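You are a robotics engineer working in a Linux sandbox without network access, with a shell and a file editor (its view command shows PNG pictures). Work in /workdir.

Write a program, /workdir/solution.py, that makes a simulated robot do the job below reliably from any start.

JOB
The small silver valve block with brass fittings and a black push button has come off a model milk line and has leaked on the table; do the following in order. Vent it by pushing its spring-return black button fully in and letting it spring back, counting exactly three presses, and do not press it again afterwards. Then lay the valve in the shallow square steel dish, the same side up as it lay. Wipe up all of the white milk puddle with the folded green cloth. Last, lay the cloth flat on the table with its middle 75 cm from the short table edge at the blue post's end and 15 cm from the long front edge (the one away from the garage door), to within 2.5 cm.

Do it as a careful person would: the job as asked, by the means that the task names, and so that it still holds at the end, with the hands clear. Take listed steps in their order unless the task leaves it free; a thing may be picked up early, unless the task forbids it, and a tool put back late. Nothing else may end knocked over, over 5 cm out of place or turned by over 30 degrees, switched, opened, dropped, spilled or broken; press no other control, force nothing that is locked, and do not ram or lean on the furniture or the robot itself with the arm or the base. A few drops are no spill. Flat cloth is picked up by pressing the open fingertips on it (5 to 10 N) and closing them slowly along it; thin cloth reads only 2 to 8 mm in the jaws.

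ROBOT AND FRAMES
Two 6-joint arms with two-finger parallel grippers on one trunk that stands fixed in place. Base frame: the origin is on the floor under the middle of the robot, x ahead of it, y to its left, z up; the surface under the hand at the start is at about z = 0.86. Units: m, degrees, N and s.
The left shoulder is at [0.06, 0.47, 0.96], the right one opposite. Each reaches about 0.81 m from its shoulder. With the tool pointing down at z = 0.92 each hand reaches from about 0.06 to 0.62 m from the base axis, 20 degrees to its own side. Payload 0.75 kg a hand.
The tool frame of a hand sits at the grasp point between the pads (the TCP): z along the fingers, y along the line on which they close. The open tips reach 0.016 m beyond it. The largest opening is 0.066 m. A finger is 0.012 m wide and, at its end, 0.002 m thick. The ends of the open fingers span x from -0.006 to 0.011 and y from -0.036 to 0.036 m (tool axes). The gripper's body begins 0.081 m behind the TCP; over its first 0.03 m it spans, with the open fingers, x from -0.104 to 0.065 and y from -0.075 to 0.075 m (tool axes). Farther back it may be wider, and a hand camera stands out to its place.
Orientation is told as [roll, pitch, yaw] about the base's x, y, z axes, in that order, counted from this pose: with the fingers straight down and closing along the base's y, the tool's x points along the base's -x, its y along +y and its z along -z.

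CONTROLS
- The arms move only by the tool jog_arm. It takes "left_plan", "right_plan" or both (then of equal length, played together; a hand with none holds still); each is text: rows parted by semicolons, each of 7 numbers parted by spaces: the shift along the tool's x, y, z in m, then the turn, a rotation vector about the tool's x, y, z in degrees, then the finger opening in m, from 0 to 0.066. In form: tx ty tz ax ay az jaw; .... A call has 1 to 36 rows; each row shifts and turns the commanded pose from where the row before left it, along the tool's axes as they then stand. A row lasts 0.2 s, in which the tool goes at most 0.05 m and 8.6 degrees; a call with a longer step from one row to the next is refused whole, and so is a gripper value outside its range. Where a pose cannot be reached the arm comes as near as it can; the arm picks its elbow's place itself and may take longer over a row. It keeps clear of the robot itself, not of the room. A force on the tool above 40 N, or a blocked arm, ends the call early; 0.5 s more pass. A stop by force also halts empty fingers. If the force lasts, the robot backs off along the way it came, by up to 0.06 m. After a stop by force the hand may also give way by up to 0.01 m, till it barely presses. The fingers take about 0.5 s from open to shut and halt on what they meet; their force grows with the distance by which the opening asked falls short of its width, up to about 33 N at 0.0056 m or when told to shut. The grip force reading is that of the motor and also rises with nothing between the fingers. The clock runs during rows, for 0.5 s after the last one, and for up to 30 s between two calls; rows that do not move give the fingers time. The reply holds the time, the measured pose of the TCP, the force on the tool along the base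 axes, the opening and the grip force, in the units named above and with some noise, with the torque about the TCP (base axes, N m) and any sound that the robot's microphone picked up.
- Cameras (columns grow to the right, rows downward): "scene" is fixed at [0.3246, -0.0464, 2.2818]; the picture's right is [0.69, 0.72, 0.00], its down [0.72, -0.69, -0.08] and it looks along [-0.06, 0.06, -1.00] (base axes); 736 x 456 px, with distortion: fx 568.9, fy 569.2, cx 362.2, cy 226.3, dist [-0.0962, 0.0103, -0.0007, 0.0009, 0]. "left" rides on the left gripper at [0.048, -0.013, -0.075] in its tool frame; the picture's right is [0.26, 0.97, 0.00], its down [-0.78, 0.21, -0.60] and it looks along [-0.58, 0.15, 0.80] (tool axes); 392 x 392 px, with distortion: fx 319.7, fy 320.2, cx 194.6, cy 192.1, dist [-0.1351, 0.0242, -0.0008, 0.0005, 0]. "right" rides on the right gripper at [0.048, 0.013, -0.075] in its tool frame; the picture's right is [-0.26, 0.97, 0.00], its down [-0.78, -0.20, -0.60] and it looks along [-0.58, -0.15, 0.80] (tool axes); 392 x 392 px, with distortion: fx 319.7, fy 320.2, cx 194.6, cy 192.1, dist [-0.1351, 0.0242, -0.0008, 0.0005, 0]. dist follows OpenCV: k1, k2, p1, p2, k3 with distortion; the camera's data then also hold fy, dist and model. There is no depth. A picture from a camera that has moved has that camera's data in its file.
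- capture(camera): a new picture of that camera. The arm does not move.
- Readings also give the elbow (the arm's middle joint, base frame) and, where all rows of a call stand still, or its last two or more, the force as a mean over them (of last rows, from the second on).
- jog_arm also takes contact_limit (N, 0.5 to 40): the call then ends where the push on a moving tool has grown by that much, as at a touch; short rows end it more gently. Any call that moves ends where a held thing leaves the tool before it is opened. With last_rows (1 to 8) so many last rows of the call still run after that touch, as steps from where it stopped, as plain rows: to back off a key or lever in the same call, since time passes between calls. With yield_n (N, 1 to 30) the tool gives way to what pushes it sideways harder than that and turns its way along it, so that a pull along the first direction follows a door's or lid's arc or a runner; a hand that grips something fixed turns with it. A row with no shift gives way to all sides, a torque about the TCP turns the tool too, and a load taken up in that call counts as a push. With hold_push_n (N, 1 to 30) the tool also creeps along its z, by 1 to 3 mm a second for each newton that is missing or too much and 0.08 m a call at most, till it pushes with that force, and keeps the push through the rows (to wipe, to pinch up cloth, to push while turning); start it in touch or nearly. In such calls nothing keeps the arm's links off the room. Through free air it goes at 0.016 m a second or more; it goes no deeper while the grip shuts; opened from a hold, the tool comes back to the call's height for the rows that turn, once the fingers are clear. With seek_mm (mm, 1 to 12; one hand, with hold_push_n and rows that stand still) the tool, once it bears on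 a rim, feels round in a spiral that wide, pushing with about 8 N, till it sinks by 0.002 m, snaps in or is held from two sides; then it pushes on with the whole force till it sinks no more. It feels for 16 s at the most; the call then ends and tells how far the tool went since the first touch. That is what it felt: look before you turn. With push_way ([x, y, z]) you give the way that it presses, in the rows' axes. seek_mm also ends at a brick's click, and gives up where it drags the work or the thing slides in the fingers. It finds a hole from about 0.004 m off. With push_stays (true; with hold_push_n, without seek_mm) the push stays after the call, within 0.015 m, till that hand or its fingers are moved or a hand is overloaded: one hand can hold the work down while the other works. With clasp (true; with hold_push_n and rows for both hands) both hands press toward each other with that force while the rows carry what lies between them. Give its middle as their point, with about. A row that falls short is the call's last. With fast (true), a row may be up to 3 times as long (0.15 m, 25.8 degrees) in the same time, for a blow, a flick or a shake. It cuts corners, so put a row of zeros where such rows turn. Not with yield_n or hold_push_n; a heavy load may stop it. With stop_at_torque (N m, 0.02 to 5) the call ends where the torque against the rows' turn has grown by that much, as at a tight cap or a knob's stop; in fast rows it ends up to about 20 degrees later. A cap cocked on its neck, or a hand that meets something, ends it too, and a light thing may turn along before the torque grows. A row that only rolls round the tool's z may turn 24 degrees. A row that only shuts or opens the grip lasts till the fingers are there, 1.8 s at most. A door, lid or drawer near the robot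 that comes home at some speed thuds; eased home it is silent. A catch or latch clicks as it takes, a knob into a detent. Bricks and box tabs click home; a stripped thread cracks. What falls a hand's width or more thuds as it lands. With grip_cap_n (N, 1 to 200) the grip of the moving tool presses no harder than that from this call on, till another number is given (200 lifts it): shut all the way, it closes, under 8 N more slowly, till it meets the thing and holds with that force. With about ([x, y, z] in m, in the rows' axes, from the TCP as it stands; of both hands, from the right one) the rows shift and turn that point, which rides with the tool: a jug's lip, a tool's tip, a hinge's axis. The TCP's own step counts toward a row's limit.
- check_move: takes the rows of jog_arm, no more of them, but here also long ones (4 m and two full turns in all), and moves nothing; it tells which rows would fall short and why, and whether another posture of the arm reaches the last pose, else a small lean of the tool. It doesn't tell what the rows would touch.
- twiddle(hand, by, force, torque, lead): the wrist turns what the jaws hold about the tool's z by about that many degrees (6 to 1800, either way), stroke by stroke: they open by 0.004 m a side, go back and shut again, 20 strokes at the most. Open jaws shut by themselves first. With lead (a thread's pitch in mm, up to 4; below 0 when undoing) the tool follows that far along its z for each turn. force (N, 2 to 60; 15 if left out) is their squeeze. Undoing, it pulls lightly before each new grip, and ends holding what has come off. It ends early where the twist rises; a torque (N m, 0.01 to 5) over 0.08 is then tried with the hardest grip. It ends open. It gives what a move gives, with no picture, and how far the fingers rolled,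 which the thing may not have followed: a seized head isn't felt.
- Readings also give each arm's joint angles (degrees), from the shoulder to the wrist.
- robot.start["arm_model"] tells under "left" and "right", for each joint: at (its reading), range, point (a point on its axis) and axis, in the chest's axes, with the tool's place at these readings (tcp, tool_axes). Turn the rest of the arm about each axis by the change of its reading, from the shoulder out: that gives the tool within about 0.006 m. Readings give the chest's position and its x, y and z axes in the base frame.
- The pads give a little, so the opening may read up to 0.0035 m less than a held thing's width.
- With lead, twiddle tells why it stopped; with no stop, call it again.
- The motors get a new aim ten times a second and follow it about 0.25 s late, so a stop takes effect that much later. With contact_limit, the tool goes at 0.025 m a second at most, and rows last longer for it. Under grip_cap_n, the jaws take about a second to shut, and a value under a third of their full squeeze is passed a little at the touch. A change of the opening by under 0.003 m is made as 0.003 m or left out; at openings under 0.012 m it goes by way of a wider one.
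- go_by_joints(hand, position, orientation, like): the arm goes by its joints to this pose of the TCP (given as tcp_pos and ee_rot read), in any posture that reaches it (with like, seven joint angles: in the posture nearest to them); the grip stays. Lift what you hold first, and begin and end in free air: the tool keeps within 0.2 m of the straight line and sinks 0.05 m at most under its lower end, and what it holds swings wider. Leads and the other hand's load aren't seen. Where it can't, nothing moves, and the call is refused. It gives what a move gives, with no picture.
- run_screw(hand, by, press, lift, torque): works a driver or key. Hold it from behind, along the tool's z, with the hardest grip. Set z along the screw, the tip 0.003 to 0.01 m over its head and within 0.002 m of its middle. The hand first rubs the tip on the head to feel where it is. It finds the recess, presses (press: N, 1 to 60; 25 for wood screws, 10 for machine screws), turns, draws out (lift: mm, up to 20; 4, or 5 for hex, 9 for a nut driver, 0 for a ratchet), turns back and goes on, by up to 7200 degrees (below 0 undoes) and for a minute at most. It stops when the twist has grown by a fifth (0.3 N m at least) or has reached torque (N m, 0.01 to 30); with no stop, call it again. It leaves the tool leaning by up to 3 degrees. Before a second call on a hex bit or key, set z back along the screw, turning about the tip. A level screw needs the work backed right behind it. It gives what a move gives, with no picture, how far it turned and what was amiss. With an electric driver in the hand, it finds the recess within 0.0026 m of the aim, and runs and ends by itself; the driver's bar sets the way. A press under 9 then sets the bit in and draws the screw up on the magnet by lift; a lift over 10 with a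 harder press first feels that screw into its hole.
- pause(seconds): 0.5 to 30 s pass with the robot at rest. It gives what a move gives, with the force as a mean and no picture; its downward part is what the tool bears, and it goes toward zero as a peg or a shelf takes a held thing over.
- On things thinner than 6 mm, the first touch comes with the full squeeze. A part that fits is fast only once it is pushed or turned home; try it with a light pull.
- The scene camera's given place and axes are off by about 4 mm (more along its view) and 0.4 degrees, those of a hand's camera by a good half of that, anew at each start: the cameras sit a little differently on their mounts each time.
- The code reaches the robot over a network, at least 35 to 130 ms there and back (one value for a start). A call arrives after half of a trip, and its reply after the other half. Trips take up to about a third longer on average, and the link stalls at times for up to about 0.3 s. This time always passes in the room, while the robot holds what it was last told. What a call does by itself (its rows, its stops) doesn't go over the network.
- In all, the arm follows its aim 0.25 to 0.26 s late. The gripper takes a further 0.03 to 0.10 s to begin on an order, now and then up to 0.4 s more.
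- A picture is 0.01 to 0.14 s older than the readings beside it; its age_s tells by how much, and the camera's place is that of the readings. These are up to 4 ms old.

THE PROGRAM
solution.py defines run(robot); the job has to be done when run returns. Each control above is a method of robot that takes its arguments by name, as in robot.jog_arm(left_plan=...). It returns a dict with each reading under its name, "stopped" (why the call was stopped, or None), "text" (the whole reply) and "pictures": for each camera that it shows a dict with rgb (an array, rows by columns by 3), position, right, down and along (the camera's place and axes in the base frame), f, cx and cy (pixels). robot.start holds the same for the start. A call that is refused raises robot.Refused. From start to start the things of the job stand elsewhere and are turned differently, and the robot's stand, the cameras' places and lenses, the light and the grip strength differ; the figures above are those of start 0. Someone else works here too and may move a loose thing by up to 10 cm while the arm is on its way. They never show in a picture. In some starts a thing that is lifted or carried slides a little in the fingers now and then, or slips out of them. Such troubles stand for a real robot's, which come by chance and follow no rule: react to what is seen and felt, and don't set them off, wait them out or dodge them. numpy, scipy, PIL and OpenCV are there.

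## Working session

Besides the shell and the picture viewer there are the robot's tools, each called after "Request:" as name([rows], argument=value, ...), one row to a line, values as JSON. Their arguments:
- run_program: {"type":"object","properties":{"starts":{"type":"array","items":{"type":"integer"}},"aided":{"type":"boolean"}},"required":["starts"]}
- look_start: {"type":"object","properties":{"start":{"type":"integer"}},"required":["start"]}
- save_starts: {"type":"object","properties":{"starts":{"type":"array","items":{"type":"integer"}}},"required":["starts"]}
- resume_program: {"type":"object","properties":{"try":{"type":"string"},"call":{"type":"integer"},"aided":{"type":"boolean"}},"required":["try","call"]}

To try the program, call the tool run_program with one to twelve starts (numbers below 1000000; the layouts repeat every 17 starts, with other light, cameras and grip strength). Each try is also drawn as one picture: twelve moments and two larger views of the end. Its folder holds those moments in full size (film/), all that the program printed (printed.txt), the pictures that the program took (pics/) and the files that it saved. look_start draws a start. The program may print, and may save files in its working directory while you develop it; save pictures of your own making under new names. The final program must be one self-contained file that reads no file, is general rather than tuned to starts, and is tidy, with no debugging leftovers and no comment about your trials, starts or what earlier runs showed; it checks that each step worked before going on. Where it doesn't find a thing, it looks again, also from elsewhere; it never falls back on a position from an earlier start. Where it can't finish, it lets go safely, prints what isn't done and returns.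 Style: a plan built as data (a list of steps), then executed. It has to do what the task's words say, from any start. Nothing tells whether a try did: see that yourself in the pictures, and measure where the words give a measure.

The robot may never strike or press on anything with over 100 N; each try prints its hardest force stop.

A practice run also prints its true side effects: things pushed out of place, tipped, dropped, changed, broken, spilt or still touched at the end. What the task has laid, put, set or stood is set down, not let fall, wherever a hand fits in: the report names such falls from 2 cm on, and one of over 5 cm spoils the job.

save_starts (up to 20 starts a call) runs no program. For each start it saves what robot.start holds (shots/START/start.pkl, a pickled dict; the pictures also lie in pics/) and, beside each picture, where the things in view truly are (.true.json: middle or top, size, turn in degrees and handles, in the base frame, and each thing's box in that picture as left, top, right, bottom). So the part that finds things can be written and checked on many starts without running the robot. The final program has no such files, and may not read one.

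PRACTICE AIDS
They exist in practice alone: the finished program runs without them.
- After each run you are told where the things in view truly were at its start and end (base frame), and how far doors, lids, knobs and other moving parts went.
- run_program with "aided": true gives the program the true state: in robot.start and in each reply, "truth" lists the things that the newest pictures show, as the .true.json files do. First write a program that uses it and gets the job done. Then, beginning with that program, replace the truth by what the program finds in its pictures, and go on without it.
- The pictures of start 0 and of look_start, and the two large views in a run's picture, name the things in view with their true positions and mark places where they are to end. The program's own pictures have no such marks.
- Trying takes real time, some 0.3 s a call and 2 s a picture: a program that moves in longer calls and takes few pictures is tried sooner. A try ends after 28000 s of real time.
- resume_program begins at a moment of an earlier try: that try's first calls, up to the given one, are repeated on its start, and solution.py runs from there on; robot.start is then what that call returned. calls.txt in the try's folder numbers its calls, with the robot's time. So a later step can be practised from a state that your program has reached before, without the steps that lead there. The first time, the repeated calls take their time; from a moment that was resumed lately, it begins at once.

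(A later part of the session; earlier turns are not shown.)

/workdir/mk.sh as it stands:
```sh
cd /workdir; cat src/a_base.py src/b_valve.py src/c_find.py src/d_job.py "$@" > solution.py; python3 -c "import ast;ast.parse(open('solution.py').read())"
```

Request:
resume_program(try="020_start104", call=29)

```text
start 104: the program ran to its end; ended at 49 s after 3 calls; force stops 0; side effects: folded cloth was laid on the spill, not wiped over it; picture: runs/023_start104/film.png
truly, at the start (base frame, m): black valve button middle [0.356, 0.156, 0.876], slid to -0.0 (shut 0.0, open 0.004); push-button air valve middle [0.386, 0.138, 0.874], turned -114.0 degrees; weigh dish top [0.349, 0.378, 0.864], turned 97.0 degrees; folded cleaning cloth middle [0.272, -0.272, 0.87], turned -49.0 degrees; table front strip top [0.325, -0.17, 0.86], turned -90.0 degrees; square weighing dish middle [0.349, 0.378, 0.866], turned 97.0 degrees; steel spur gear middle [0.525, -0.305, 0.874], turned -90.0 degrees; bearing inner ring middle [0.621, 0.263, 0.892], turned to 0.0 degrees (shut 0.0, open 360.0); black pillow block bearing middle [0.623, 0.263, 0.893], turned -90.0 degrees; set-screw shaft collar middle [0.5, -0.38, 0.867], turned -90.0 degrees; scrubbing brush middle [0.615, -0.315, 0.877], turned -8.0 degrees; dark v-belt sheave middle [0.604, 0.402, 0.872], turned -90.0 degrees; stainless tank lid middle [0.75, -0.032, 0.891], turned -90.0 degrees; polished stepped shaft middle [0.672, 0.377, 0.873], turned -90.0 degrees; push-type grease gun middle [0.622, -0.405, 0.879], turned 2.0 degrees
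truly, at the end (base frame, m): black valve button middle [0.365, 0.161, 0.876], slid to -0.0 (shut 0.0, open 0.004); push-button air valve middle [0.39, 0.136, 0.874], turned -127.0 degrees; weigh dish top [0.349, 0.378, 0.864], turned 97.0 degrees; folded cleaning cloth middle [0.272, -0.272, 0.87], turned -49.0 degrees; table front strip top [0.325, -0.17, 0.86], turned -90.0 degrees; square weighing dish middle [0.349, 0.378, 0.866], turned 97.0 degrees; bearing inner ring middle [0.621, 0.263, 0.892], turned to 0.0 degrees (shut 0.0, open 360.0); black pillow block bearing middle [0.623, 0.263, 0.893], turned -90.0 degrees; dark v-belt sheave middle [0.604, 0.402, 0.872], turned -90.0 degrees; polished stepped shaft middle [0.672, 0.377, 0.873], turned -90.0 degrees; brass terminal plate middle [0.769, 0.08, 0.894], turned -90.0 degrees; corroded stub shaft middle [0.765, 0.189, 0.874], turned -90.0 degrees; stainless tank lid middle [0.75, -0.032, 0.891], turned -90.0 degrees; long puller jaw middle [0.728, 0.385, 0.868], turned to -0.0 degrees (shut -4.0, open 45.0); short puller jaw middle [0.749, 0.353, 0.868], turned to -0.0 degrees (shut -4.0, open 45.0); flanged bronze bush middle [0.812, 0.066, 0.896], turned -82.0 degrees
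truly, parts that move: black valve button slides from 0 (shut) to 4 (open) mm: -0 at the start, -0 to 4 on the way, -0 at the end; bearing inner ring turns from 0 (shut) to 360 (open) degrees: 0 at the start, 0 to 0 on the way, 0 at the end; short puller jaw turns from -4 (shut) to 45 (open) degrees: -0 at the start, -0 to -0 on the way, -0 at the end; long puller jaw turns from -4 (shut) to 45 (open) degrees: -0 at the start, -0 to -0 on the way, -0 at the end
45.8 0.0492 32.2 [-3.9, 6.0, 2.8] None ["left joints allow a turn about the tool's z of: [270.0, -80.0]", 'heard: click']
47.0 0.0521 0.0 [-4.3, 5.4, 1.8] None ["left joints allow a turn about the tool's z of: [270.0, -80.0]"]
48.8 0.066 0.0 [-3.9, 5.7, 2.3] None ["left joints allow a turn about the tool's z of: [270.0, -80.0]"]
```

Request:
resume_program(try="020_start104", call=52)

```text
start 104: the program ran to its end; ended at 75 s after 3 calls; force stops 0; side effects: folded cloth was laid on the spill, not wiped over it; picture: runs/024_start104/film.png
truly, at the start (base frame, m): black valve button middle [0.356, 0.156, 0.876], slid to -0.0 (shut 0.0, open 0.004); push-button air valve middle [0.386, 0.138, 0.874], turned -114.0 degrees; weigh dish top [0.349, 0.378, 0.864], turned 97.0 degrees; folded cleaning cloth middle [0.272, -0.272, 0.87], turned -49.0 degrees; table front strip top [0.325, -0.17, 0.86], turned -90.0 degrees; square weighing dish middle [0.349, 0.378, 0.866], turned 97.0 degrees; steel spur gear middle [0.525, -0.305, 0.874], turned -90.0 degrees; bearing inner ring middle [0.621, 0.263, 0.892], turned to 0.0 degrees (shut 0.0, open 360.0); black pillow block bearing middle [0.623, 0.263, 0.893], turned -90.0 degrees; set-screw shaft collar middle [0.5,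 -0.38, 0.867], turned -90.0 degrees; scrubbing brush middle [0.615, -0.315, 0.877], turned -8.0 degrees; dark v-belt sheave middle [0.604, 0.402, 0.872], turned -90.0 degrees; stainless tank lid middle [0.75, -0.032, 0.891], turned -90.0 degrees; polished stepped shaft middle [0.672, 0.377, 0.873], turned -90.0 degrees; push-type grease gun middle [0.622, -0.405, 0.879], turned 2.0 degrees
truly, at the end (base frame, m): black valve button middle [0.375, 0.161, 0.876], slid to -0.0 (shut 0.0, open 0.004); push-button air valve middle [0.394, 0.131, 0.874], turned -139.0 degrees; weigh dish top [0.349, 0.378, 0.864], turned 97.0 degrees; folded cleaning cloth middle [0.272, -0.272, 0.87], turned -49.0 degrees; table front strip top [0.325, -0.17, 0.86], turned -90.0 degrees; square weighing dish middle [0.349, 0.378, 0.866], turned 97.0 degrees; bearing inner ring middle [0.621, 0.263, 0.892], turned to 0.0 degrees (shut 0.0, open 360.0); black pillow block bearing middle [0.623, 0.263, 0.893], turned -90.0 degrees; dark v-belt sheave middle [0.604, 0.402, 0.872], turned -90.0 degrees; polished stepped shaft middle [0.672, 0.377, 0.873], turned -90.0 degrees; brass terminal plate middle [0.769, 0.08, 0.894], turned -90.0 degrees; corroded stub shaft middle [0.765, 0.189, 0.874], turned -90.0 degrees; stainless tank lid middle [0.75, -0.032, 0.891], turned -90.0 degrees; long puller jaw middle [0.728, 0.385, 0.868], turned to -0.0 degrees (shut -4.0, open 45.0); short puller jaw middle [0.749, 0.353, 0.868], turned to -0.0 degrees (shut -4.0, open 45.0); flanged bronze bush middle [0.812, 0.066, 0.896], turned -82.0 degrees
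truly, parts that move: black valve button slides from 0 (shut) to 4 (open) mm: -0 at the start, -0 to 4 on the way, -0 at the end; bearing inner ring turns from 0 (shut) to 360 (open) degrees: 0 at the start, 0 to 0 on the way, 0 at the end; long puller jaw turns from -4 (shut) to 45 (open) degrees: -0 at the start, -0 to -0 on the way, -0 at the end; short puller jaw turns from -4 (shut) to 45 (open) degrees: -0 at the start, -0 to -0 on the way, -0 at the end
72.0 0.0488 32.2 [-4.4, 4.9, 0.8] None ["left joints allow a turn about the tool's z of: [250.0, -90.0]", 'heard: click']
73.2 0.0518 0.0 [-4.3, 5.1, 1.3] None ["left joints allow a turn about the tool's z of: [250.0, -90.0]"]
74.9 0.066 0.2 [-3.9, 3.8, 1.6] None ["left joints allow a turn about the tool's z of: [250.0, -90.0]"]
```

```bash
cd /workdir && cat > solution.py <<'EOF'
def run(robot):
    r = robot.start
    print(r['t'], r['left_gripper_width'], r['left_gripper_force'], r['left_contact_force'], r['stopped'], [l for l in r['text'].split('\n') if not l.startswith(('left_', 'right_', 't:', 'chest'))])
EOF
```

```text
(no output)
```

Request:
resume_program(try="020_start104", call=30)

```text
start 104: the program ran to its end; ended at 46 s after 0 calls; force stops 0; side effects: air valve is still touched; air valve button is still touched; folded cloth was laid on the spill, not wiped over it; picture: runs/025_start104/film.png
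truly, at the start (base frame, m): black valve button middle [0.356, 0.156, 0.876], slid to -0.0 (shut 0.0, open 0.004); push-button air valve middle [0.386, 0.138, 0.874], turned -114.0 degrees; weigh dish top [0.349, 0.378, 0.864], turned 97.0 degrees; folded cleaning cloth middle [0.272, -0.272, 0.87], turned -49.0 degrees; table front strip top [0.325, -0.17, 0.86], turned -90.0 degrees; square weighing dish middle [0.349, 0.378, 0.866], turned 97.0 degrees; steel spur gear middle [0.525, -0.305, 0.874], turned -90.0 degrees; bearing inner ring middle [0.621, 0.263, 0.892], turned to 0.0 degrees (shut 0.0, open 360.0); black pillow block bearing middle [0.623, 0.263, 0.893], turned -90.0 degrees; set-screw shaft collar middle [0.5, -0.38, 0.867], turned -90.0 degrees; scrubbing brush middle [0.615, -0.315, 0.877], turned -8.0 degrees; dark v-belt sheave middle [0.604, 0.402, 0.872], turned -90.0 degrees; stainless tank lid middle [0.75, -0.032, 0.891], turned -90.0 degrees; polished stepped shaft middle [0.672, 0.377, 0.873], turned -90.0 degrees; push-type grease gun middle [0.622, -0.405, 0.879], turned 2.0 degrees
truly, at the end (base frame, m): black valve button middle [0.36, 0.156, 0.876], slid to 0.004 (shut 0.0, open 0.004); push-button air valve middle [0.385, 0.137, 0.874], turned -119.0 degrees; weigh dish top [0.349, 0.378, 0.864], turned 97.0 degrees; folded cleaning cloth middle [0.272, -0.272, 0.87], turned -49.0 degrees; table front strip top [0.325, -0.17, 0.86], turned -90.0 degrees; square weighing dish middle [0.349, 0.378, 0.866], turned 97.0 degrees; bearing inner ring middle [0.621, 0.263, 0.892], turned to 0.0 degrees (shut 0.0, open 360.0); black pillow block bearing middle [0.623, 0.263, 0.893], turned -90.0 degrees; dark v-belt sheave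 middle [0.604, 0.402, 0.872], turned -90.0 degrees; polished stepped shaft middle [0.672, 0.377, 0.873], turned -90.0 degrees; brass terminal plate middle [0.769, 0.08, 0.894], turned -90.0 degrees; corroded stub shaft middle [0.765, 0.189, 0.874], turned -90.0 degrees; stainless tank lid middle [0.75, -0.032, 0.891], turned -90.0 degrees; long puller jaw middle [0.728, 0.385, 0.868], turned to -0.0 degrees (shut -4.0, open 45.0); short puller jaw middle [0.749, 0.353, 0.868], turned to -0.0 degrees (shut -4.0, open 45.0); flanged bronze bush middle [0.812, 0.066, 0.896], turned -82.0 degrees
truly, parts that move: black valve button slides from 0 (shut) to 4 (open) mm: -0 at the start, -0 to 4 on the way, 4 at the end; bearing inner ring turns from 0 (shut) to 360 (open) degrees: 0 at the start, 0 to 0 on the way, 0 at the end; long puller jaw turns from -4 (shut) to 45 (open) degrees: -0 at the start, -0 to -0 on the way, -0 at the end; short puller jaw turns from -4 (shut) to 45 (open) degrees: -0 at the start, -0 to -0 on the way, -0 at the end
46.1 0.0492 32.4 [-4.6, 6.0, 1.7] None ["left joints allow a turn about the tool's z of: [270.0, -80.0]", 'heard: click']
```

Request:
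resume_program(try="020_start104", call=53)

```text
start 104: the program ran to its end; ended at 73 s after 0 calls; force stops 0; side effects: air valve is still touched; air valve button is still touched; folded cloth was laid on the spill, not wiped over it; picture: runs/026_start104/film.png
truly, at the start (base frame, m): black valve button middle [0.356, 0.156, 0.876], slid to -0.0 (shut 0.0, open 0.004); push-button air valve middle [0.386, 0.138, 0.874], turned -114.0 degrees; weigh dish top [0.349, 0.378, 0.864], turned 97.0 degrees; folded cleaning cloth middle [0.272, -0.272, 0.87], turned -49.0 degrees; table front strip top [0.325, -0.17, 0.86], turned -90.0 degrees; square weighing dish middle [0.349, 0.378, 0.866], turned 97.0 degrees; steel spur gear middle [0.525, -0.305, 0.874], turned -90.0 degrees; bearing inner ring middle [0.621, 0.263, 0.892], turned to 0.0 degrees (shut 0.0, open 360.0); black pillow block bearing middle [0.623, 0.263, 0.893], turned -90.0 degrees; set-screw shaft collar middle [0.5, -0.38, 0.867], turned -90.0 degrees; scrubbing brush middle [0.615, -0.315, 0.877], turned -8.0 degrees; dark v-belt sheave middle [0.604, 0.402, 0.872], turned -90.0 degrees; stainless tank lid middle [0.75, -0.032, 0.891], turned -90.0 degrees; polished stepped shaft middle [0.672, 0.377, 0.873], turned -90.0 degrees; push-type grease gun middle [0.622, -0.405, 0.879], turned 2.0 degrees
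truly, at the end (base frame, m): black valve button middle [0.374, 0.159, 0.876], slid to 0.004 (shut 0.0, open 0.004); push-button air valve middle [0.392, 0.133, 0.874], turned -137.0 degrees; weigh dish top [0.349, 0.378, 0.864], turned 97.0 degrees; folded cleaning cloth middle [0.272, -0.272, 0.87], turned -49.0 degrees; table front strip top [0.325, -0.17, 0.86], turned -90.0 degrees; square weighing dish middle [0.349, 0.378, 0.866], turned 97.0 degrees; bearing inner ring middle [0.621, 0.263, 0.892], turned to 0.0 degrees (shut 0.0, open 360.0); black pillow block bearing middle [0.623, 0.263, 0.893], turned -90.0 degrees; dark v-belt sheave middle [0.604, 0.402, 0.872], turned -90.0 degrees; polished stepped shaft middle [0.672, 0.377, 0.873], turned -90.0 degrees; brass terminal plate middle [0.769, 0.08, 0.894], turned -90.0 degrees; corroded stub shaft middle [0.765, 0.189, 0.874], turned -90.0 degrees; stainless tank lid middle [0.75, -0.032, 0.891], turned -90.0 degrees; short puller jaw middle [0.749, 0.353, 0.868], turned to -0.0 degrees (shut -4.0, open 45.0); long puller jaw middle [0.728, 0.385, 0.868], turned to -0.0 degrees (shut -4.0, open 45.0); flanged bronze bush middle [0.812, 0.066, 0.896], turned -82.0 degrees
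truly, parts that move: black valve button slides from 0 (shut) to 4 (open) mm: -0 at the start, -0 to 4 on the way, 4 at the end; bearing inner ring turns from 0 (shut) to 360 (open) degrees: 0 at the start, 0 to 0 on the way, 0 at the end; long puller jaw turns from -4 (shut) to 45 (open) degrees: -0 at the start, -0 to -0 on the way, -0 at the end; short puller jaw turns from -4 (shut) to 45 (open) degrees: -0 at the start, -0 to -0 on the way, -0 at the end
72.5 0.0469 25.4 [-4.8, 4.7, 0.7] None ["left joints allow a turn about the tool's z of: [250.0, -90.0]", 'heard: click, click']
```

```bash
cd /workdir && sh mk.sh && md5sum solution.py && cat src/a_base.py && cat src/d_job.py
```

```text
1064f92892a6df0aacd056be8b40aac6  solution.py
"""Vent the valve, lay it in the dish, wipe up the milk and lay the cloth in its place."""
from collections import namedtuple

import cv2
import numpy as np
from scipy import ndimage, optimize
from scipy.spatial.transform import Rotation

TABLE_Z = 0.86
OPEN = 0.066
DOWN = np.diag([-1.0, 1.0, -1.0])
UP = np.array([0.0, 0.0, 1.0])


class Trouble(Exception):
    """A step cannot be finished."""


def turn(vector):
    return Rotation.from_rotvec(vector, degrees=True).as_matrix()


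def turn_of(matrix):
    return Rotation.from_matrix(matrix).as_rotvec(degrees=True)


def spin(yaw):
    return turn([0.0, 0.0, yaw])


def tool_axes(roll=0.0, pitch=0.0, yaw=0.0):
    return Rotation.from_euler("xyz", [roll, pitch, yaw], degrees=True).as_matrix() @ DOWN


def bearing(vector):
    return np.degrees(np.arctan2(vector[1], vector[0]))


def heading(axes):
    return bearing(axes[:, 0])


def wrap(angle, period=360.0):
    return (angle + period / 2) % period - period / 2


def at(xy, height):
    """The point that lies so high above a place on the table."""
    return np.array([xy[0], xy[1], TABLE_Z + height])


def apart(one, other):
    """The distance between two places, seen from above."""
    return np.linalg.norm(np.asarray(one)[..., :2] - np.asarray(other)[..., :2], axis=-1)


def blur(image, sigma):
    return cv2.GaussianBlur(image.astype(np.float32), (0, 0), sigma)


def disc(radius):
    return cv2.getStructuringElement(cv2.MORPH_ELLIPSE, (2 * radius + 1, 2 * radius + 1))


# ---------------------------------------------------------------- cameras

class Grid:
    """A top view of a part of the table: rows run along x, columns along y."""

    def __init__(self, low, high, step):
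        self.low, self.step = np.array(low[:2], float), step
        self.x, self.y = np.meshgrid(np.arange(low[0], high[0], step),
                                     np.arange(low[1], high[1], step), indexing="ij")

    @classmethod
    def around(cls, middle, reach, step):
        return cls(np.array(middle[:2]) - reach, np.array(middle[:2]) + reach, step)

    def place(self, cell):
        return self.low + np.asarray(cell) * self.step


class View:
    """A picture with its camera; `free` marks the pixels that the fingers do not hide."""

    def __init__(self, picture):
        self.rgb = np.asarray(picture["rgb"], np.float32)[..., :3]
        self.eye = np.array(picture["position"], float)
        self.axes = np.column_stack([picture["right"], picture["down"], picture["along"]])
        self.focal = np.array([picture["f"], picture.get("fy", picture["f"])])
        self.centre = np.array([picture["cx"], picture["cy"]])
        self.dist = np.array(picture.get("dist", np.zeros(5)), float)
        self.free = np.ones(self.rgb.shape[:2], np.float32)

    def project(self, points):
        local = (points - self.eye) @ self.axes
        depth = np.maximum(local[..., 2], 1e-3)
        x, y = local[..., 0] / depth, local[..., 1] / depth
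        k1, k2, p1, p2, k3 = self.dist
        r2 = np.minimum(x * x + y * y, 2.0)
        gain = 1 + r2 * (k1 + r2 * (k2 + r2 * k3))
        bent = [x * gain + 2 * p1 * x * y + p2 * (r2 + 2 * x * x),
                y * gain + 2 * p2 * x * y + p1 * (r2 + 2 * y * y)]
        return np.stack(bent, -1) * self.focal + self.centre

    def top_view(self, image, grid, height):
        """Lays an image of this camera out on a level plane; what is out of view is zero."""
        points = np.stack([grid.x, grid.y, np.full_like(grid.x, TABLE_Z + height)], -1)
        pixels = np.clip(self.project(points), -9, 9999).astype(np.float32)
        return cv2.remap(image, pixels[..., 0], pixels[..., 1], cv2.INTER_LINEAR)

    def hide(self, points, margin):
        outline = cv2.convexHull(np.clip(self.project(points), -9999, 9999).astype(np.int32))
        cv2.fillConvexPoly(self.free, outline, 0.0)
        cv2.polylines(self.free, [outline], True, 0.0, 2 * margin + 1)

    def balanced(self):
        """The picture's colours as multiples of its usual, grey surfaces."""
        colour = blur(self.rgb, 0.6) + 8
        level = colour.mean(2)
        plain = (level > np.percentile(level, 45)) & (colour[..., 1] < 1.2 * colour[..., 0])
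        if plain.sum() < 500:
            plain = level >= np.median(level)
        return colour / np.median(colour[plain], 0)


# ---------------------------------------------------------------- arms

class Arm:
    """One arm. It keeps count of the commanded pose, which the soft joints trail."""

    HAND_LENGTH, WRIST_RANGE = 0.2, 169
    TIP_CORNERS = np.array([[0.0085, -0.0337, 0.016], [0.0085, 0.0337, 0.016]])
    FINGER = [(0.016, (-0.001, 0.009), (0.001, 0.003)), (0.0, (-0.007, 0.013), (0.001, 0.008)),
              (-0.045, (-0.014, 0.027), (0.001, 0.03))]  # z, its x range, its y range from the pad

    def __init__(self, robot, side):
        self.robot, self.side, self.clicks, self.parked = robot, side, 0, False
        self.note(robot.start)
        self.aim, self.aim_axes, self.jaw = self.position, self.axes, OPEN
        self.shoulder = np.add(robot.start["chest position"], robot.start["arm_model"][side]["point"][1])
        view = View(robot.start["pictures"][side])
        self.camera_place = self.axes.T @ (view.eye - self.position)
        self.camera_axes = turn(turn_of(self.axes.T @ view.axes))
        self.camera_error = np.zeros(3)
        self.brightest = np.zeros_like(view.free)

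    def note(self, reply):
        self.reply = reply
        self.position = np.array(reply[f"{self.side}_tcp_pos"], float)
        self.axes = tool_axes(*reply[f"{self.side}_ee_rot"])
        self.force = np.array(reply[f"{self.side}_contact_force"], float)
        self.width = float(reply[f"{self.side}_gripper_width"])
        self.clicks += sum(line.count("click") for line in reply["text"].splitlines() if "heard" in line)

    def wrist(self, place, axes):
        """Where the wrist is, from the shoulder, with the tool in that pose."""
        return place - self.HAND_LENGTH * axes[:, 2] - self.shoulder

    def wrist_angle(self, place, axes):
        """The last joint's angle, but for its sign, in that pose."""
        return wrap(heading(axes @ DOWN) - bearing(self.wrist(place, axes)))

    def pose_at(self, point, axes, offset=(0, 0, 0), span=0.585):
        """The pose that has a point at this offset from the TCP, leaned outward as far as the arm's span needs."""
        sideways = spin(bearing(point - self.shoulder)) @ [0, -1, 0]
        for lean in range(40):
            leaned = turn(lean * sideways) @ axes
            place = point - leaned @ offset
            if np.linalg.norm(self.wrist(place, leaned)) < span:
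                break
        return place, leaned

    def rows_to(self, place, axes, step, twist=8.0):
        """Rows along a straight line that ease to a halt, turning the way round that the wrist allows."""
        yaw = wrap(heading(axes) - heading(self.aim_axes))
        by_wrist = self.wrist_angle(place, axes) - self.wrist_angle(self.aim, self.aim_axes)
        yaw += 360 * round((by_wrist - yaw) / 360)
        lean = turn_of((spin(yaw) @ self.aim_axes).T @ axes)
        shift = place - self.aim
        need = max(np.linalg.norm(shift) / step, (abs(yaw) + np.linalg.norm(lean)) / twist)
        shares = np.array([0.5] + [1.0] * int(need) + [0.5, 0.25] if need > 0.5 else [1.0])
        shares /= shares.sum()
        poses = [spin(yaw * done) @ self.aim_axes @ turn(lean * done) for done in np.r_[0, shares.cumsum()]]
        self.aim, self.aim_axes = np.array(place, float), axes
        return [[*(a.T @ shift * share), *turn_of(a.T @ b), self.jaw]
                for a, b, share in zip(poses, poses[1:], shares)] + self.rest(1)

    def rest(self, rows):
        return [[0.0] * 6 + [self.jaw]] * rows

    def play(self, rows, push=None):
        """Runs rows, bearing down with a force if one is given; False if the arm did not follow them."""
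        options = {"hold_push_n": push, "push_way": (-UP @ self.aim_axes).tolist()} if push else {}
        for first in range(0, len(rows), 36):
            plan = "; ".join(" ".join(f"{v:.6f}" for v in row) for row in rows[first:first + 36])
            self.note(self.robot.jog_arm(**{f"{self.side}_plan": plan}, **options))
            if self.reply["stopped"] or "out of reach" in self.reply["text"]:
                break
        else:
            if push:
                self.aim = np.r_[self.aim[:2], self.position[2]]
            if np.linalg.norm(self.aim - self.position) < 0.06:
                return True
        self.aim, self.aim_axes = self.position, self.axes
        return False

    def move(self, place, axes, step=0.04, twist=8.0):
        return self.play(self.rows_to(place, axes, step, twist))

    def reach(self, place, axes, within, step=0.02, twist=8.0):
        """Comes down on a pose, correcting the aim till the readings are there; False if it is held up."""
        for _ in range(10):
            off, skew, height = place - self.position, turn_of(axes @ self.axes.T), self.position[2]
            if np.abs(off * [1, 1, 0.6]).max() < within and np.abs(skew).max() < 1.0:
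                break
            if np.linalg.norm(off) > 0.015:
                off[2] += 0.004
            aim = place + np.clip(self.aim + off - place, [-0.025, -0.025, -0.018], [0.025, 0.025, 0.04])
            if not self.move(aim, turn(skew) @ self.aim_axes, step, twist):
                return False
            if place[2] < height < self.position[2] + 0.001 and (self.force[2] > 15 or aim[2] < height - 0.02):
                self.move(np.r_[aim[:2], height + 0.006], self.aim_axes, step)
                return False
        return True

    def touch_down(self, push):
        """Sinks till it bears on something with that force."""
        for _ in range(4):
            height = self.position[2]
            self.play(self.rest(8), push)
            if height - self.position[2] < 0.004 and self.force[2] > push:
                return

    def set_down(self, drop):
        """Sinks straight down by at most so much, till what it holds rests on something."""
        lowest = self.position[2] - drop
        for _ in range(16):
            left = self.position[2] - lowest
            if left < 0 or self.force[2] > 7 + 500 * left or not self.move(self.aim - 0.004 * UP, self.aim_axes):
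                return

    def lift(self, height):
        """Goes straight up till the TCP is at least so high above the table."""
        if self.position[2] < TABLE_Z + height:
            self.reach(*self.pose_at(at(self.position, height), self.axes), 0.006)

    def swing(self, angles):
        """Passes round the shoulder, well above the table, by these angles outward from straight ahead."""
        for angle in angles:
            axes = spin(angle * np.sign(self.shoulder[1]))
            if not any(self.move(at(self.shoulder + 0.27 * axes[:, 0], 0.24), axes @ DOWN, step)
                       for step in (0.04, 0.02)):
                raise Trouble(f"the {self.side} arm is blocked")

    def park(self):
        if not self.parked:
            self.lift(0.08)
            self.swing([0, 50, 100])
            self.parked = True

    def unpark(self):
        if self.parked:
            self.parked = False
            self.swing([50, 0])

    def grip(self, jaw, rows=1):
        """Brings the fingers to an opening over so many rows, and lets them come to rest."""
        openings = np.linspace(np.clip(self.width, 0, OPEN), jaw, rows + 1)[1:]
        self.jaw = jaw
        self.play([[0.0] * 6 + [opening] for opening in openings] + self.rest(2))
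        for _ in range(2):
            if self.reply["stopped"]:
                self.play(self.rest(3))

    def look(self):
        view = View(self.robot.capture(camera=self.side)["pictures"][self.side])
        self.axes = turn(turn_of(view.axes @ self.camera_axes.T))
        self.position = view.eye - self.axes @ self.camera_place
        if self.width > OPEN - 0.0005:
            self.sight_fingertips(view)
        view.eye = view.eye + self.axes @ self.camera_error
        for sign in (-1, 1):
            finger = [[x, sign * (self.width / 2 + y), z] for z, xs, ys in self.FINGER for x in xs for y in ys]
            view.hide(self.position + np.array(finger) @ self.axes.T, 5)
        return view

    def sight_fingertips(self, view):
        """Finds how the camera sits on its mount from the open fingertips, which are dark in every picture."""
        self.brightest = np.maximum(self.brightest, blur(view.rgb.mean(2), 0.7))

        def pixels(shift):
            return view.project(self.position + (self.TIP_CORNERS + shift) @ self.axes.T)

        seen = []
        for tip, outward in zip(pixels(0), pixels([[0.001, 0.0007, 0], [0.001, -0.0007, 0]]) - pixels(0)):
            x, y = tip.astype(int) - 22
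            patch = cv2.resize(self.brightest[y:y + 44, x:x + 44], None, fx=5, fy=5, interpolation=cv2.INTER_CUBIC)
            dark = np.argwhere(patch < np.percentile(patch, [4, 70]).mean())[:, ::-1]
            out = dark @ outward / np.linalg.norm(outward)
            seen.append((dark[out > out.max() - 2].mean(0) - 2) / 5 + [x, y])
        slopes = np.column_stack([(pixels(-0.001 * way) - pixels(0)).ravel() for way in np.eye(3)])
        miss = (np.array(seen) - pixels(0)).ravel()
        error = np.linalg.lstsq(slopes, miss, rcond=None)[0]
        if np.abs(slopes @ error - miss).max() < 2 and np.abs(miss).max() < 19:
            self.camera_error = error / 1000


# ---------------------------------------------------------------- the job
# A grasp is the place between the pads in the valve's frame (mm), the opening to come with, the width
# when shut, and the tool's turns from the valve, best first. The valve is longer than the fingers
# open, so the button is pressed by a slanting squeeze against the root of the single fitting.

Grasp = namedtuple("Grasp", "spot opening width yaws")
SQUEEZE = Grasp((40.5, 22.3, 8.0), OPEN, 0.049, (-109, 71))
HOLDS = [Grasp((18.5, -28.0, 6.0), 0.05, 0.031, (90, 84, 96, 78, 102)),
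         Grasp((21.0, 34.0, 6.0), 0.032, 0.011, (-90, -84, -96, -78, -102))]
PRESSES = 3
PAD_X, CARRY_HEIGHT, WIPE_PUSH = 0.003, 0.024, 7
CLOTH_GOAL = np.array([0.15, 0.75])  # from the front edge, from the short edge
STRIP_DEPTH = 0.275                  # how far from the front edge the table is clear
EDGE_LIP = 0.005                     # how far the short edge lies beyond the bright top's border


class Job:
    def __init__(self, robot):
        self.robot = robot
        self.left, self.right = Arm(robot, "left"), Arm(robot, "right")
        self.front = self.short = self.valve = self.dish = self.cloth = self.puddle = None
        self.grasp = self.rest_z = None

    # ------------------------------------------------------------ looking

    def use(self, arm):
        (self.right if arm is self.left else self.left).park()
< truncated lines 338-394 >
...ene)
        self.puddle = self.find("puddle", puddle, scene)
        self.short = find_edge(scene, Grid([0.15, self.dish.origin[1] + 0.09], [0.65, 0.95], 0.002),
                               bearing(self.front.outward) % 360 - 90, 1)
        if self.short.length < 0.06:
            self.short = self.short_edge_from_dish()
        self.short = self.short._replace(offset=self.short.offset + EDGE_LIP)

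    def short_edge_from_dish(self):
        """Where the scene camera misses the short edge, a hand camera measures it from the dish."""
        outward = spin(-90)[:2, :2] @ self.front.outward
        for beyond in (0.15, 0.19, 0.11):
            view = self.look_from_above(self.left, self.dish.origin[:2] + beyond * outward)
            dish = spot_dish(view, Grid.around(self.dish.origin, 0.15, 0.002))
            if dish:
                grid = Grid(dish.origin[:2] + [-0.2, 0.09], dish.origin[:2] + [0.2, 0.6], 0.002)
                edge = find_edge(view, grid, bearing(outward), 9)
                if edge.length > 0.06:
                    gap = edge.offset - dish.origin[:2] @ edge.outward
                    return Edge(edge.length, outward, self.dish.origin[:2] @ outward + gap)
        raise Trouble("the table's short edge was not found")

    # ------------------------------------------------------------ the valve

    def sight_valve(self, view):
        """Brings the valve's pose up to date from a hand camera's picture; False if it doesn't show."""
        valve = fit_valve(view, self.valve)
        if valve is None:
            guess = spot_valve(view, Grid.around(self.valve.middle, 0.18, 0.002))
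            valve = guess and fit_valve(view, guess)
        self.valve = valve or self.valve
        return valve is not None

    def view_valve(self, yaw):
        """Takes a close picture of the valve from above, searching for it if it has been moved."""
        for again in range(4):
            arm = self.use(self.left)
            arm.lift(0.07)
            arm.grip(OPEN)
            arm.reach(*arm.pose_at(self.valve.middle, tool_axes(yaw=yaw + 40 * again), (-0.04, 0, 0.11)), 0.006, 0.04)
            view = arm.look()
            if self.sight_valve(view):
                return view
            self.valve = self.find("valve", lambda picture: spot_valve(picture, WORK_AREA))
        raise Trouble("the hand camera does not show the valve")

    def grasp_pose(self, grasp, yaw, height=0.0):
        return self.left.pose_at(self.valve.point(grasp.spot), self.valve.axes @ spin(yaw) @ DOWN, (PAD_X, 0, height))

    def grasp_yaw(self, grasp):
        return min(grasp.yaws, key=lambda yaw: max(Arm.WRIST_RANGE,
                                                   abs(self.left.wrist_angle(*self.grasp_pose(grasp, yaw)))))

    def room(self, places):
        """How far places are from the dish and from what stands behind the clear strip."""
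        return np.minimum(STRIP_DEPTH - self.from_edges(places)[:, 0], apart(places, self.dish.origin) - 0.085)

    def room_for(self, grasp):
        corners = [[x, sign * (500 * grasp.opening + 8), 0] for x in (-8, 8) for sign in (-1, 1)]
        return self.room(self.valve.point(grasp.spot + corners @ spin(grasp.yaws[0]).T)).min()

    def lies_handy(self):
        """Whether the tool can stand upright over the valve, with room for the fingers and for the valve's recoil."""
        upright = -self.grasp_pose(SQUEEZE, self.grasp_yaw(SQUEEZE))[1][:, 2] @ self.valve.axes[:, 2]
        return (upright > np.cos(np.radians(5.5)) and self.from_edges(self.valve.middle)[0] > 0.03
                and self.room_for(SQUEEZE) > 0 and self.room(self.valve.point(VALVE_POINTS)).min() > 0.01)

    def line_up(self, grasp, yaw, height, within):
        """Moves and looks till the fingers are there; False if they are held up or the valve has gone."""
        arm, held_up = self.left, 0
        for tries in range(5):
            held_up += not arm.reach(*self.grasp_pose(grasp, yaw, height), within)
            before = self.valve.point(VALVE_POINTS)
            if not self.sight_valve(arm.look()) or apart(before, self.valve.point(VALVE_POINTS)).max() > 0.02:
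                break
            place, axes = self.grasp_pose(grasp, yaw, height)
            miss = np.abs((place - arm.position) @ axes * [1, 1, 0.5]).max() / within
            if max(miss, abs(turn_of(axes @ arm.axes.T)[2]) / 1.5) < 1.2 + 0.2 * tries:
                return True
            if held_up > 1:
                break
        return False

    def close_in(self, grasp, choosy=False):
        """Brings the open fingers round the valve; False if that fails or, when choosy, the valve lies awkwardly."""
        for _ in range(2):
            self.view_valve(heading(self.valve.axes) + self.grasp_yaw(grasp))
            if choosy and not self.lies_handy():
                break
            yaw = self.grasp_yaw(grasp)
            if self.line_up(grasp, yaw, 0.035, 0.002):
                self.left.grip(grasp.opening)
                if self.line_up(grasp, yaw, 0.0, 0.001 if grasp is SQUEEZE else 0.002):
                    self.grasp = grasp
                    return True
        return False

    def press_button(self):
        """One squeeze and release; gives how often the button clicked home."""
        arm = self.left
        clicks = arm.clicks
        arm.grip(SQUEEZE.width - 0.007, 8)
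        arm.grip(SQUEEZE.width + 0.003)  # the fingers catch the valve as it recoils
        arm.grip(OPEN, 3)
        self.sight_valve(arm.look())
        return arm.clicks - clicks

    def vent(self):
        presses, moved = 0, False
        for _ in range(4 * PRESSES):
            moved = not self.close_in(SQUEEZE, choosy=not moved)
            if moved:
                self.shift_valve()
            else:
                presses += self.press_button()
            if presses >= PRESSES:
                break
        if presses != PRESSES:
            raise Trouble(f"the button went in {presses} times")

    def holding(self):
        return abs(self.left.width - self.grasp.width) < 0.006

    def carry(self, place, axes, within=0.003):
        """Moves the held valve's middle there, turned so; False if it has slipped out."""
        arm = self.left
        offset, lie = arm.axes.T @ (self.valve.middle - arm.position), arm.axes.T @ self.valve.axes
        arm.reach(*arm.pose_at(place, axes @ lie.T, offset), within, step=0.012, twist=5.0)
        axes = arm.axes @ lie
        self.valve = Valve(arm.position + arm.axes @ offset - axes @ VALVE_MIDDLE / 1000, axes)
        return self.holding()

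    def pick_up_valve(self):
        grasps = sorted(HOLDS, key=lambda grasp: -min(self.room_for(grasp), 0.01))
        if not any(self.close_in(grasp) for grasp in 2 * grasps):
            raise Trouble("the fingers could not be brought round the valve")
        self.rest_z = self.valve.middle[2]
        self.left.grip(0.0, 8)
        self.sight_valve(self.left.look())
        return self.holding() and self.carry(self.valve.middle + CARRY_HEIGHT * UP, self.valve.axes)

    def let_go(self):
        """Sets down what the left hand holds, and opens it."""
        if self.left.jaw == 0:
            if self.left.width > 0.004:
                self.left.set_down(self.valve.middle[2] - self.rest_z + 0.005)
            self.left.grip(min(OPEN, self.left.width + 0.014), 5)
        self.left.lift(0.07)
        self.left.grip(OPEN)

    def easiest_turn(self, place, yaws):
        """Of these headings for the held valve at a place, the one that turns the wrist least."""
        arm = self.left
        now = arm.wrist_angle(arm.position, arm.axes)

        def effort(yaw):
            change = spin(yaw - heading(self.valve.axes))
            angle = arm.wrist_angle(place + change @ (arm.position - self.valve.middle), change @ arm.axes)
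            return abs(angle - now) + 10 * max(0, abs(angle) - 130)

        return min(yaws, key=effort)

    def shift_valve(self):
        """Moves the valve to the nearest roomy place at which the tool can stand upright over it."""
        places = WORK_AREA.place(np.argwhere(WORK_AREA.x > 0)[::7])
        crowded = np.max([0.09 - self.from_edges(places)[:, 0], 0.09 - self.room(places),
                          apart(places, self.left.shoulder) - 0.5, 0.12 - apart(places, self.puddle.mean(0))], 0)
        place = places[np.argmin(apart(places, self.valve.middle) + 20 * np.maximum(crowded, 0))]
        if self.pick_up_valve():
            place = at(place, AXIS_HEIGHT + CARRY_HEIGHT)
            self.carry(place, spin(self.easiest_turn(place, range(0, 360, 10))))
        self.let_go()

    def carry_over_dish(self):
        """Brings the held valve over the dish's middle, along a diagonal; False if no dish shows there."""
        over = (AXIS_HEIGHT + CARRY_HEIGHT) * UP
        for _ in range(4):
            place = self.dish.origin + self.dish.axes @ over
            yaw = self.easiest_turn(place, heading(self.dish.axes) + np.arange(45, 360, 90))
            if not self.carry(place, self.dish.axes @ spin(yaw - heading(self.dish.axes))):
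                return False
            view = self.left.look()
            self.sight_valve(view)
            view.hide(self.valve.point(VALVE_POINTS), 4)
            dish = fit_dish(view, self.dish)
            if dish is None:
                return False
            self.dish = dish
            if apart(self.valve.middle, dish.origin + dish.axes @ over) < 0.005:
                break
        return True

    def valve_is_in_dish(self):
        view = self.view_valve(heading(self.left.axes @ DOWN))
        view.hide(self.valve.point(VALVE_POINTS), 4)
        dish = sight_dish(view, self.valve.middle)
        if dish is None:
            self.dish = self.find("dish", lambda picture: spot_dish(picture, WORK_AREA))
            self.valve = self.find("valve", lambda picture: spot_valve(picture, WORK_AREA))
        self.dish = dish or self.dish
        return np.abs((self.valve.point(VALVE_POINTS) - self.dish.origin) @ self.dish.axes)[:, :2].max() < DISH_ROOM

    def lay_valve_in_dish(self):
        wary = True
        for _ in range(7):
            if self.pick_up_valve():
                home = self.valve
                if not self.carry_over_dish() and self.holding() and wary:
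                    self.carry(home.middle, home.axes)
                    wary = False
            self.let_go()
            if self.valve_is_in_dish():
                return
        raise Trouble("the valve does not lie in the dish")

    # ------------------------------------------------------------ the cloth

    def bear_on_cloth(self, farthest):
        """Presses the open fingertips on the cloth's middle; gives the tool's axes that square the cloth up."""
        for _ in range(4):
            arm = self.use(self.right)
            upright = tool_axes(yaw=bearing(farthest - arm.shoulder[:2]))
            squared = arm.pose_at(at(farthest, CLOTH_TOP), upright, (PAD_X, 0, 0.016), span=0.56)[1]
            axes = spin(wrap(self.cloth.yaw - bearing(self.front.outward), 90)) @ squared
            touching = at(self.cloth.middle, CLOTH_TOP) - axes @ (PAD_X, 0, 0.016)
            arm.move(*arm.pose_at(touching + 0.07 * UP, axes))
            arm.reach(touching + 0.02 * UP, axes, 0.003)
            if shows_cloth(arm.look(), self.cloth):
                arm.touch_down(WIPE_PUSH)
                return spin(heading(squared) - heading(axes)) @ arm.aim_axes
            self.cloth = self.find("cloth", find_cloth)
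        raise Trouble("the hand camera does not show the cloth")

    def slide_cloth(self, path):
        """Slides the cloth, square to the table, through places given from its edges; gives a new overview."""
        arm = self.right
        places = [self.on_table(distances) for distances in path]
        axes = self.bear_on_cloth(max(places + [self.cloth.middle], key=lambda place: apart(place, arm.shoulder)))
        offset = arm.axes.T @ (at(self.cloth.middle, CLOTH_TOP) - arm.position)
        for place in places + places[-1:]:
            shift = (at(place, 0) - axes @ offset - arm.position) * [1, 1, 0]
            if not arm.play(arm.rows_to(arm.aim + shift, axes, step=0.006, twist=3.0), WIPE_PUSH):
                break
        arm.move(np.r_[arm.position[:2], arm.aim[2]], arm.aim_axes)
        view = self.overview()
        self.cloth = self.find("cloth", find_cloth, view)
        return view

    def strokes_over(self, milk):
        """A path that passes the cloth over the milk twice, well beyond it, and draws it off again."""
        spread = self.from_edges(milk)
        (near, first), (far, _) = spread.min(0), spread.max(0)
        lane = np.clip((near + far) / 2, CLOTH_HALF, STRIP_DEPTH - CLOTH_HALF - 0.012)
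        start = self.from_edges(self.puddle)[:, 1].max() + 0.04 + CLOTH_HALF
        end = max(first - 0.045, self.from_edges(self.dish.origin)[1] + 0.105) + CLOTH_HALF
        return [(lane, start), (lane, end), (lane, end + 0.09), (lane, end), (lane, start)]

    def wipe(self):
        self.cloth = self.find("cloth", find_cloth)
        milk = self.puddle
        self.slide_cloth([(CLOTH_GOAL[0], self.strokes_over(milk)[0][1])])
        for _ in range(4):
            view = self.slide_cloth(self.strokes_over(milk))
            patches = [patch for patch in self.milk_in(view, Grid.around(self.puddle.mean(0), 0.2, 0.002))
                       if apart(patch.mean(0), self.puddle).min() < 0.07]
            if not patches:
                return
            milk = np.vstack(patches)
        raise Trouble("some milk is left")

    def lay_cloth(self):
        extra = np.zeros(2)
        for _ in range(6):
            self.slide_cloth([CLOTH_GOAL + extra])
            miss = CLOTH_GOAL - self.from_edges(self.cloth.middle)
            if np.linalg.norm(miss) < 0.007:
                return
            extra = np.clip(miss / 2, -0.006, 0.006)
        if np.linalg.norm(miss) > 0.02:
            raise Trouble(f"the cloth lies {100 * np.linalg.norm(miss):.1f} cm from its place")

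    def withdraw(self):
        """Lets go and lifts both hands clear, as far as the robot still allows."""
        for action in (self.let_go, lambda: self.right.lift(0.1)):
            try:
                action()
            except self.robot.Refused as refusal:
                print(f"A hand could not be withdrawn: {refusal}")


PLAN = [
    ("look over the table", Job.survey),
    ("press the button three times", Job.vent),
    ("lay the valve in the dish", Job.lay_valve_in_dish),
    ("wipe up the milk", Job.wipe),
    ("lay the cloth in its place", Job.lay_cloth),
]


def run(robot):
    job = Job(robot)
    for number, (name, step) in enumerate(PLAN):
        try:
            step(job)
        except (Trouble, robot.Refused) as trouble:
            print(f"Stopped: {trouble}. Not done: {'; '.join(name for name, _ in PLAN[number:])}.")
            job.withdraw()
            return
        print(f"Done: {name}.")
```

```bash
cd /workdir && cat dev/x_probe.py; cat mk.sh; ls runs | tail -30; cat runs/020_start104/printed.txt; sed -n 20,70p runs/020_start104/calls.txt | cut -c1-260
```

```text
def run(robot):
    def jog(ws):
        r = robot.jog_arm(left_plan="; ".join("0 0 0 0 0 0 %.6f" % w for w in ws))
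        print(r['t'], r['left_gripper_width'], r['left_gripper_force'], r['left_contact_force'], r['stopped'], [l for l in r['text'].split('\n') if not l.startswith(('left_', 'right_', 't:', 'chest'))])
        return r['left_gripper_width']
    w = robot.start['left_gripper_width']
    for jaw, n in ((0.042, 8), (0.052, 1), (OPEN, 3)):
        w = jog(list(np.linspace(min(w, OPEN), jaw, n + 1)[1:]) + [jaw] * 2)
cd /workdir; cat src/a_base.py src/b_valve.py src/c_find.py src/d_job.py "$@" > solution.py; python3 -c "import ast;ast.parse(open('solution.py').read())"
018_start5
018_start7
018_start9
019_start1
019_start31
019_start39
019_start5
019_start56
020_start102
020_start103
020_start104
020_start105
020_start106
020_start107
020_start108
020_start109
020_start110
021_start111
021_start112
021_start113
021_start114
021_start115
021_start116
021_start117
021_start118
022_start104
023_start104
024_start104
025_start104
026_start104
Done: look over the table.
Done: press the button three times.
Done: lay the valve in the dish.
Done: wipe up the milk.
Done: lay the cloth in its place.
20 35.2 s jog_arm
21 35.3 s capture
22 36.8 s jog_arm
23 38.3 s jog_arm
24 39.7 s jog_arm
25 40.7 s jog_arm
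26 40.8 s capture
27 42.1 s jog_arm
28 43.1 s jog_arm
29 43.2 s capture
30 46.1 s jog_arm
31 47.3 s jog_arm
32 49.1 s jog_arm
33 49.1 s capture
34 51.2 s jog_arm
35 52.6 s jog_arm
36 53.8 s jog_arm
37 55.4 s jog_arm
38 55.5 s capture
39 57.7 s jog_arm
40 59.0 s jog_arm
41 60.0 s jog_arm
42 61.0 s jog_arm
43 61.1 s capture
44 62.4 s jog_arm
45 62.4 s capture
46 63.9 s jog_arm
47 65.5 s jog_arm
48 66.4 s jog_arm
49 66.5 s capture
50 68.0 s jog_arm
51 69.0 s jog_arm
52 69.1 s capture
53 72.5 s jog_arm
54 73.7 s jog_arm
55 75.5 s jog_arm
56 75.6 s capture
57 78.1 s jog_arm
58 79.5 s jog_arm
59 80.8 s jog_arm
60 82.3 s jog_arm
61 83.3 s jog_arm
62 83.4 s capture
63 85.6 s jog_arm
64 86.6 s jog_arm
65 86.7 s capture
66 88.0 s jog_arm
67 89.0 s jog_arm
68 89.1 s capture
69 90.8 s jog_arm
70 92.3 s jog_arm
```

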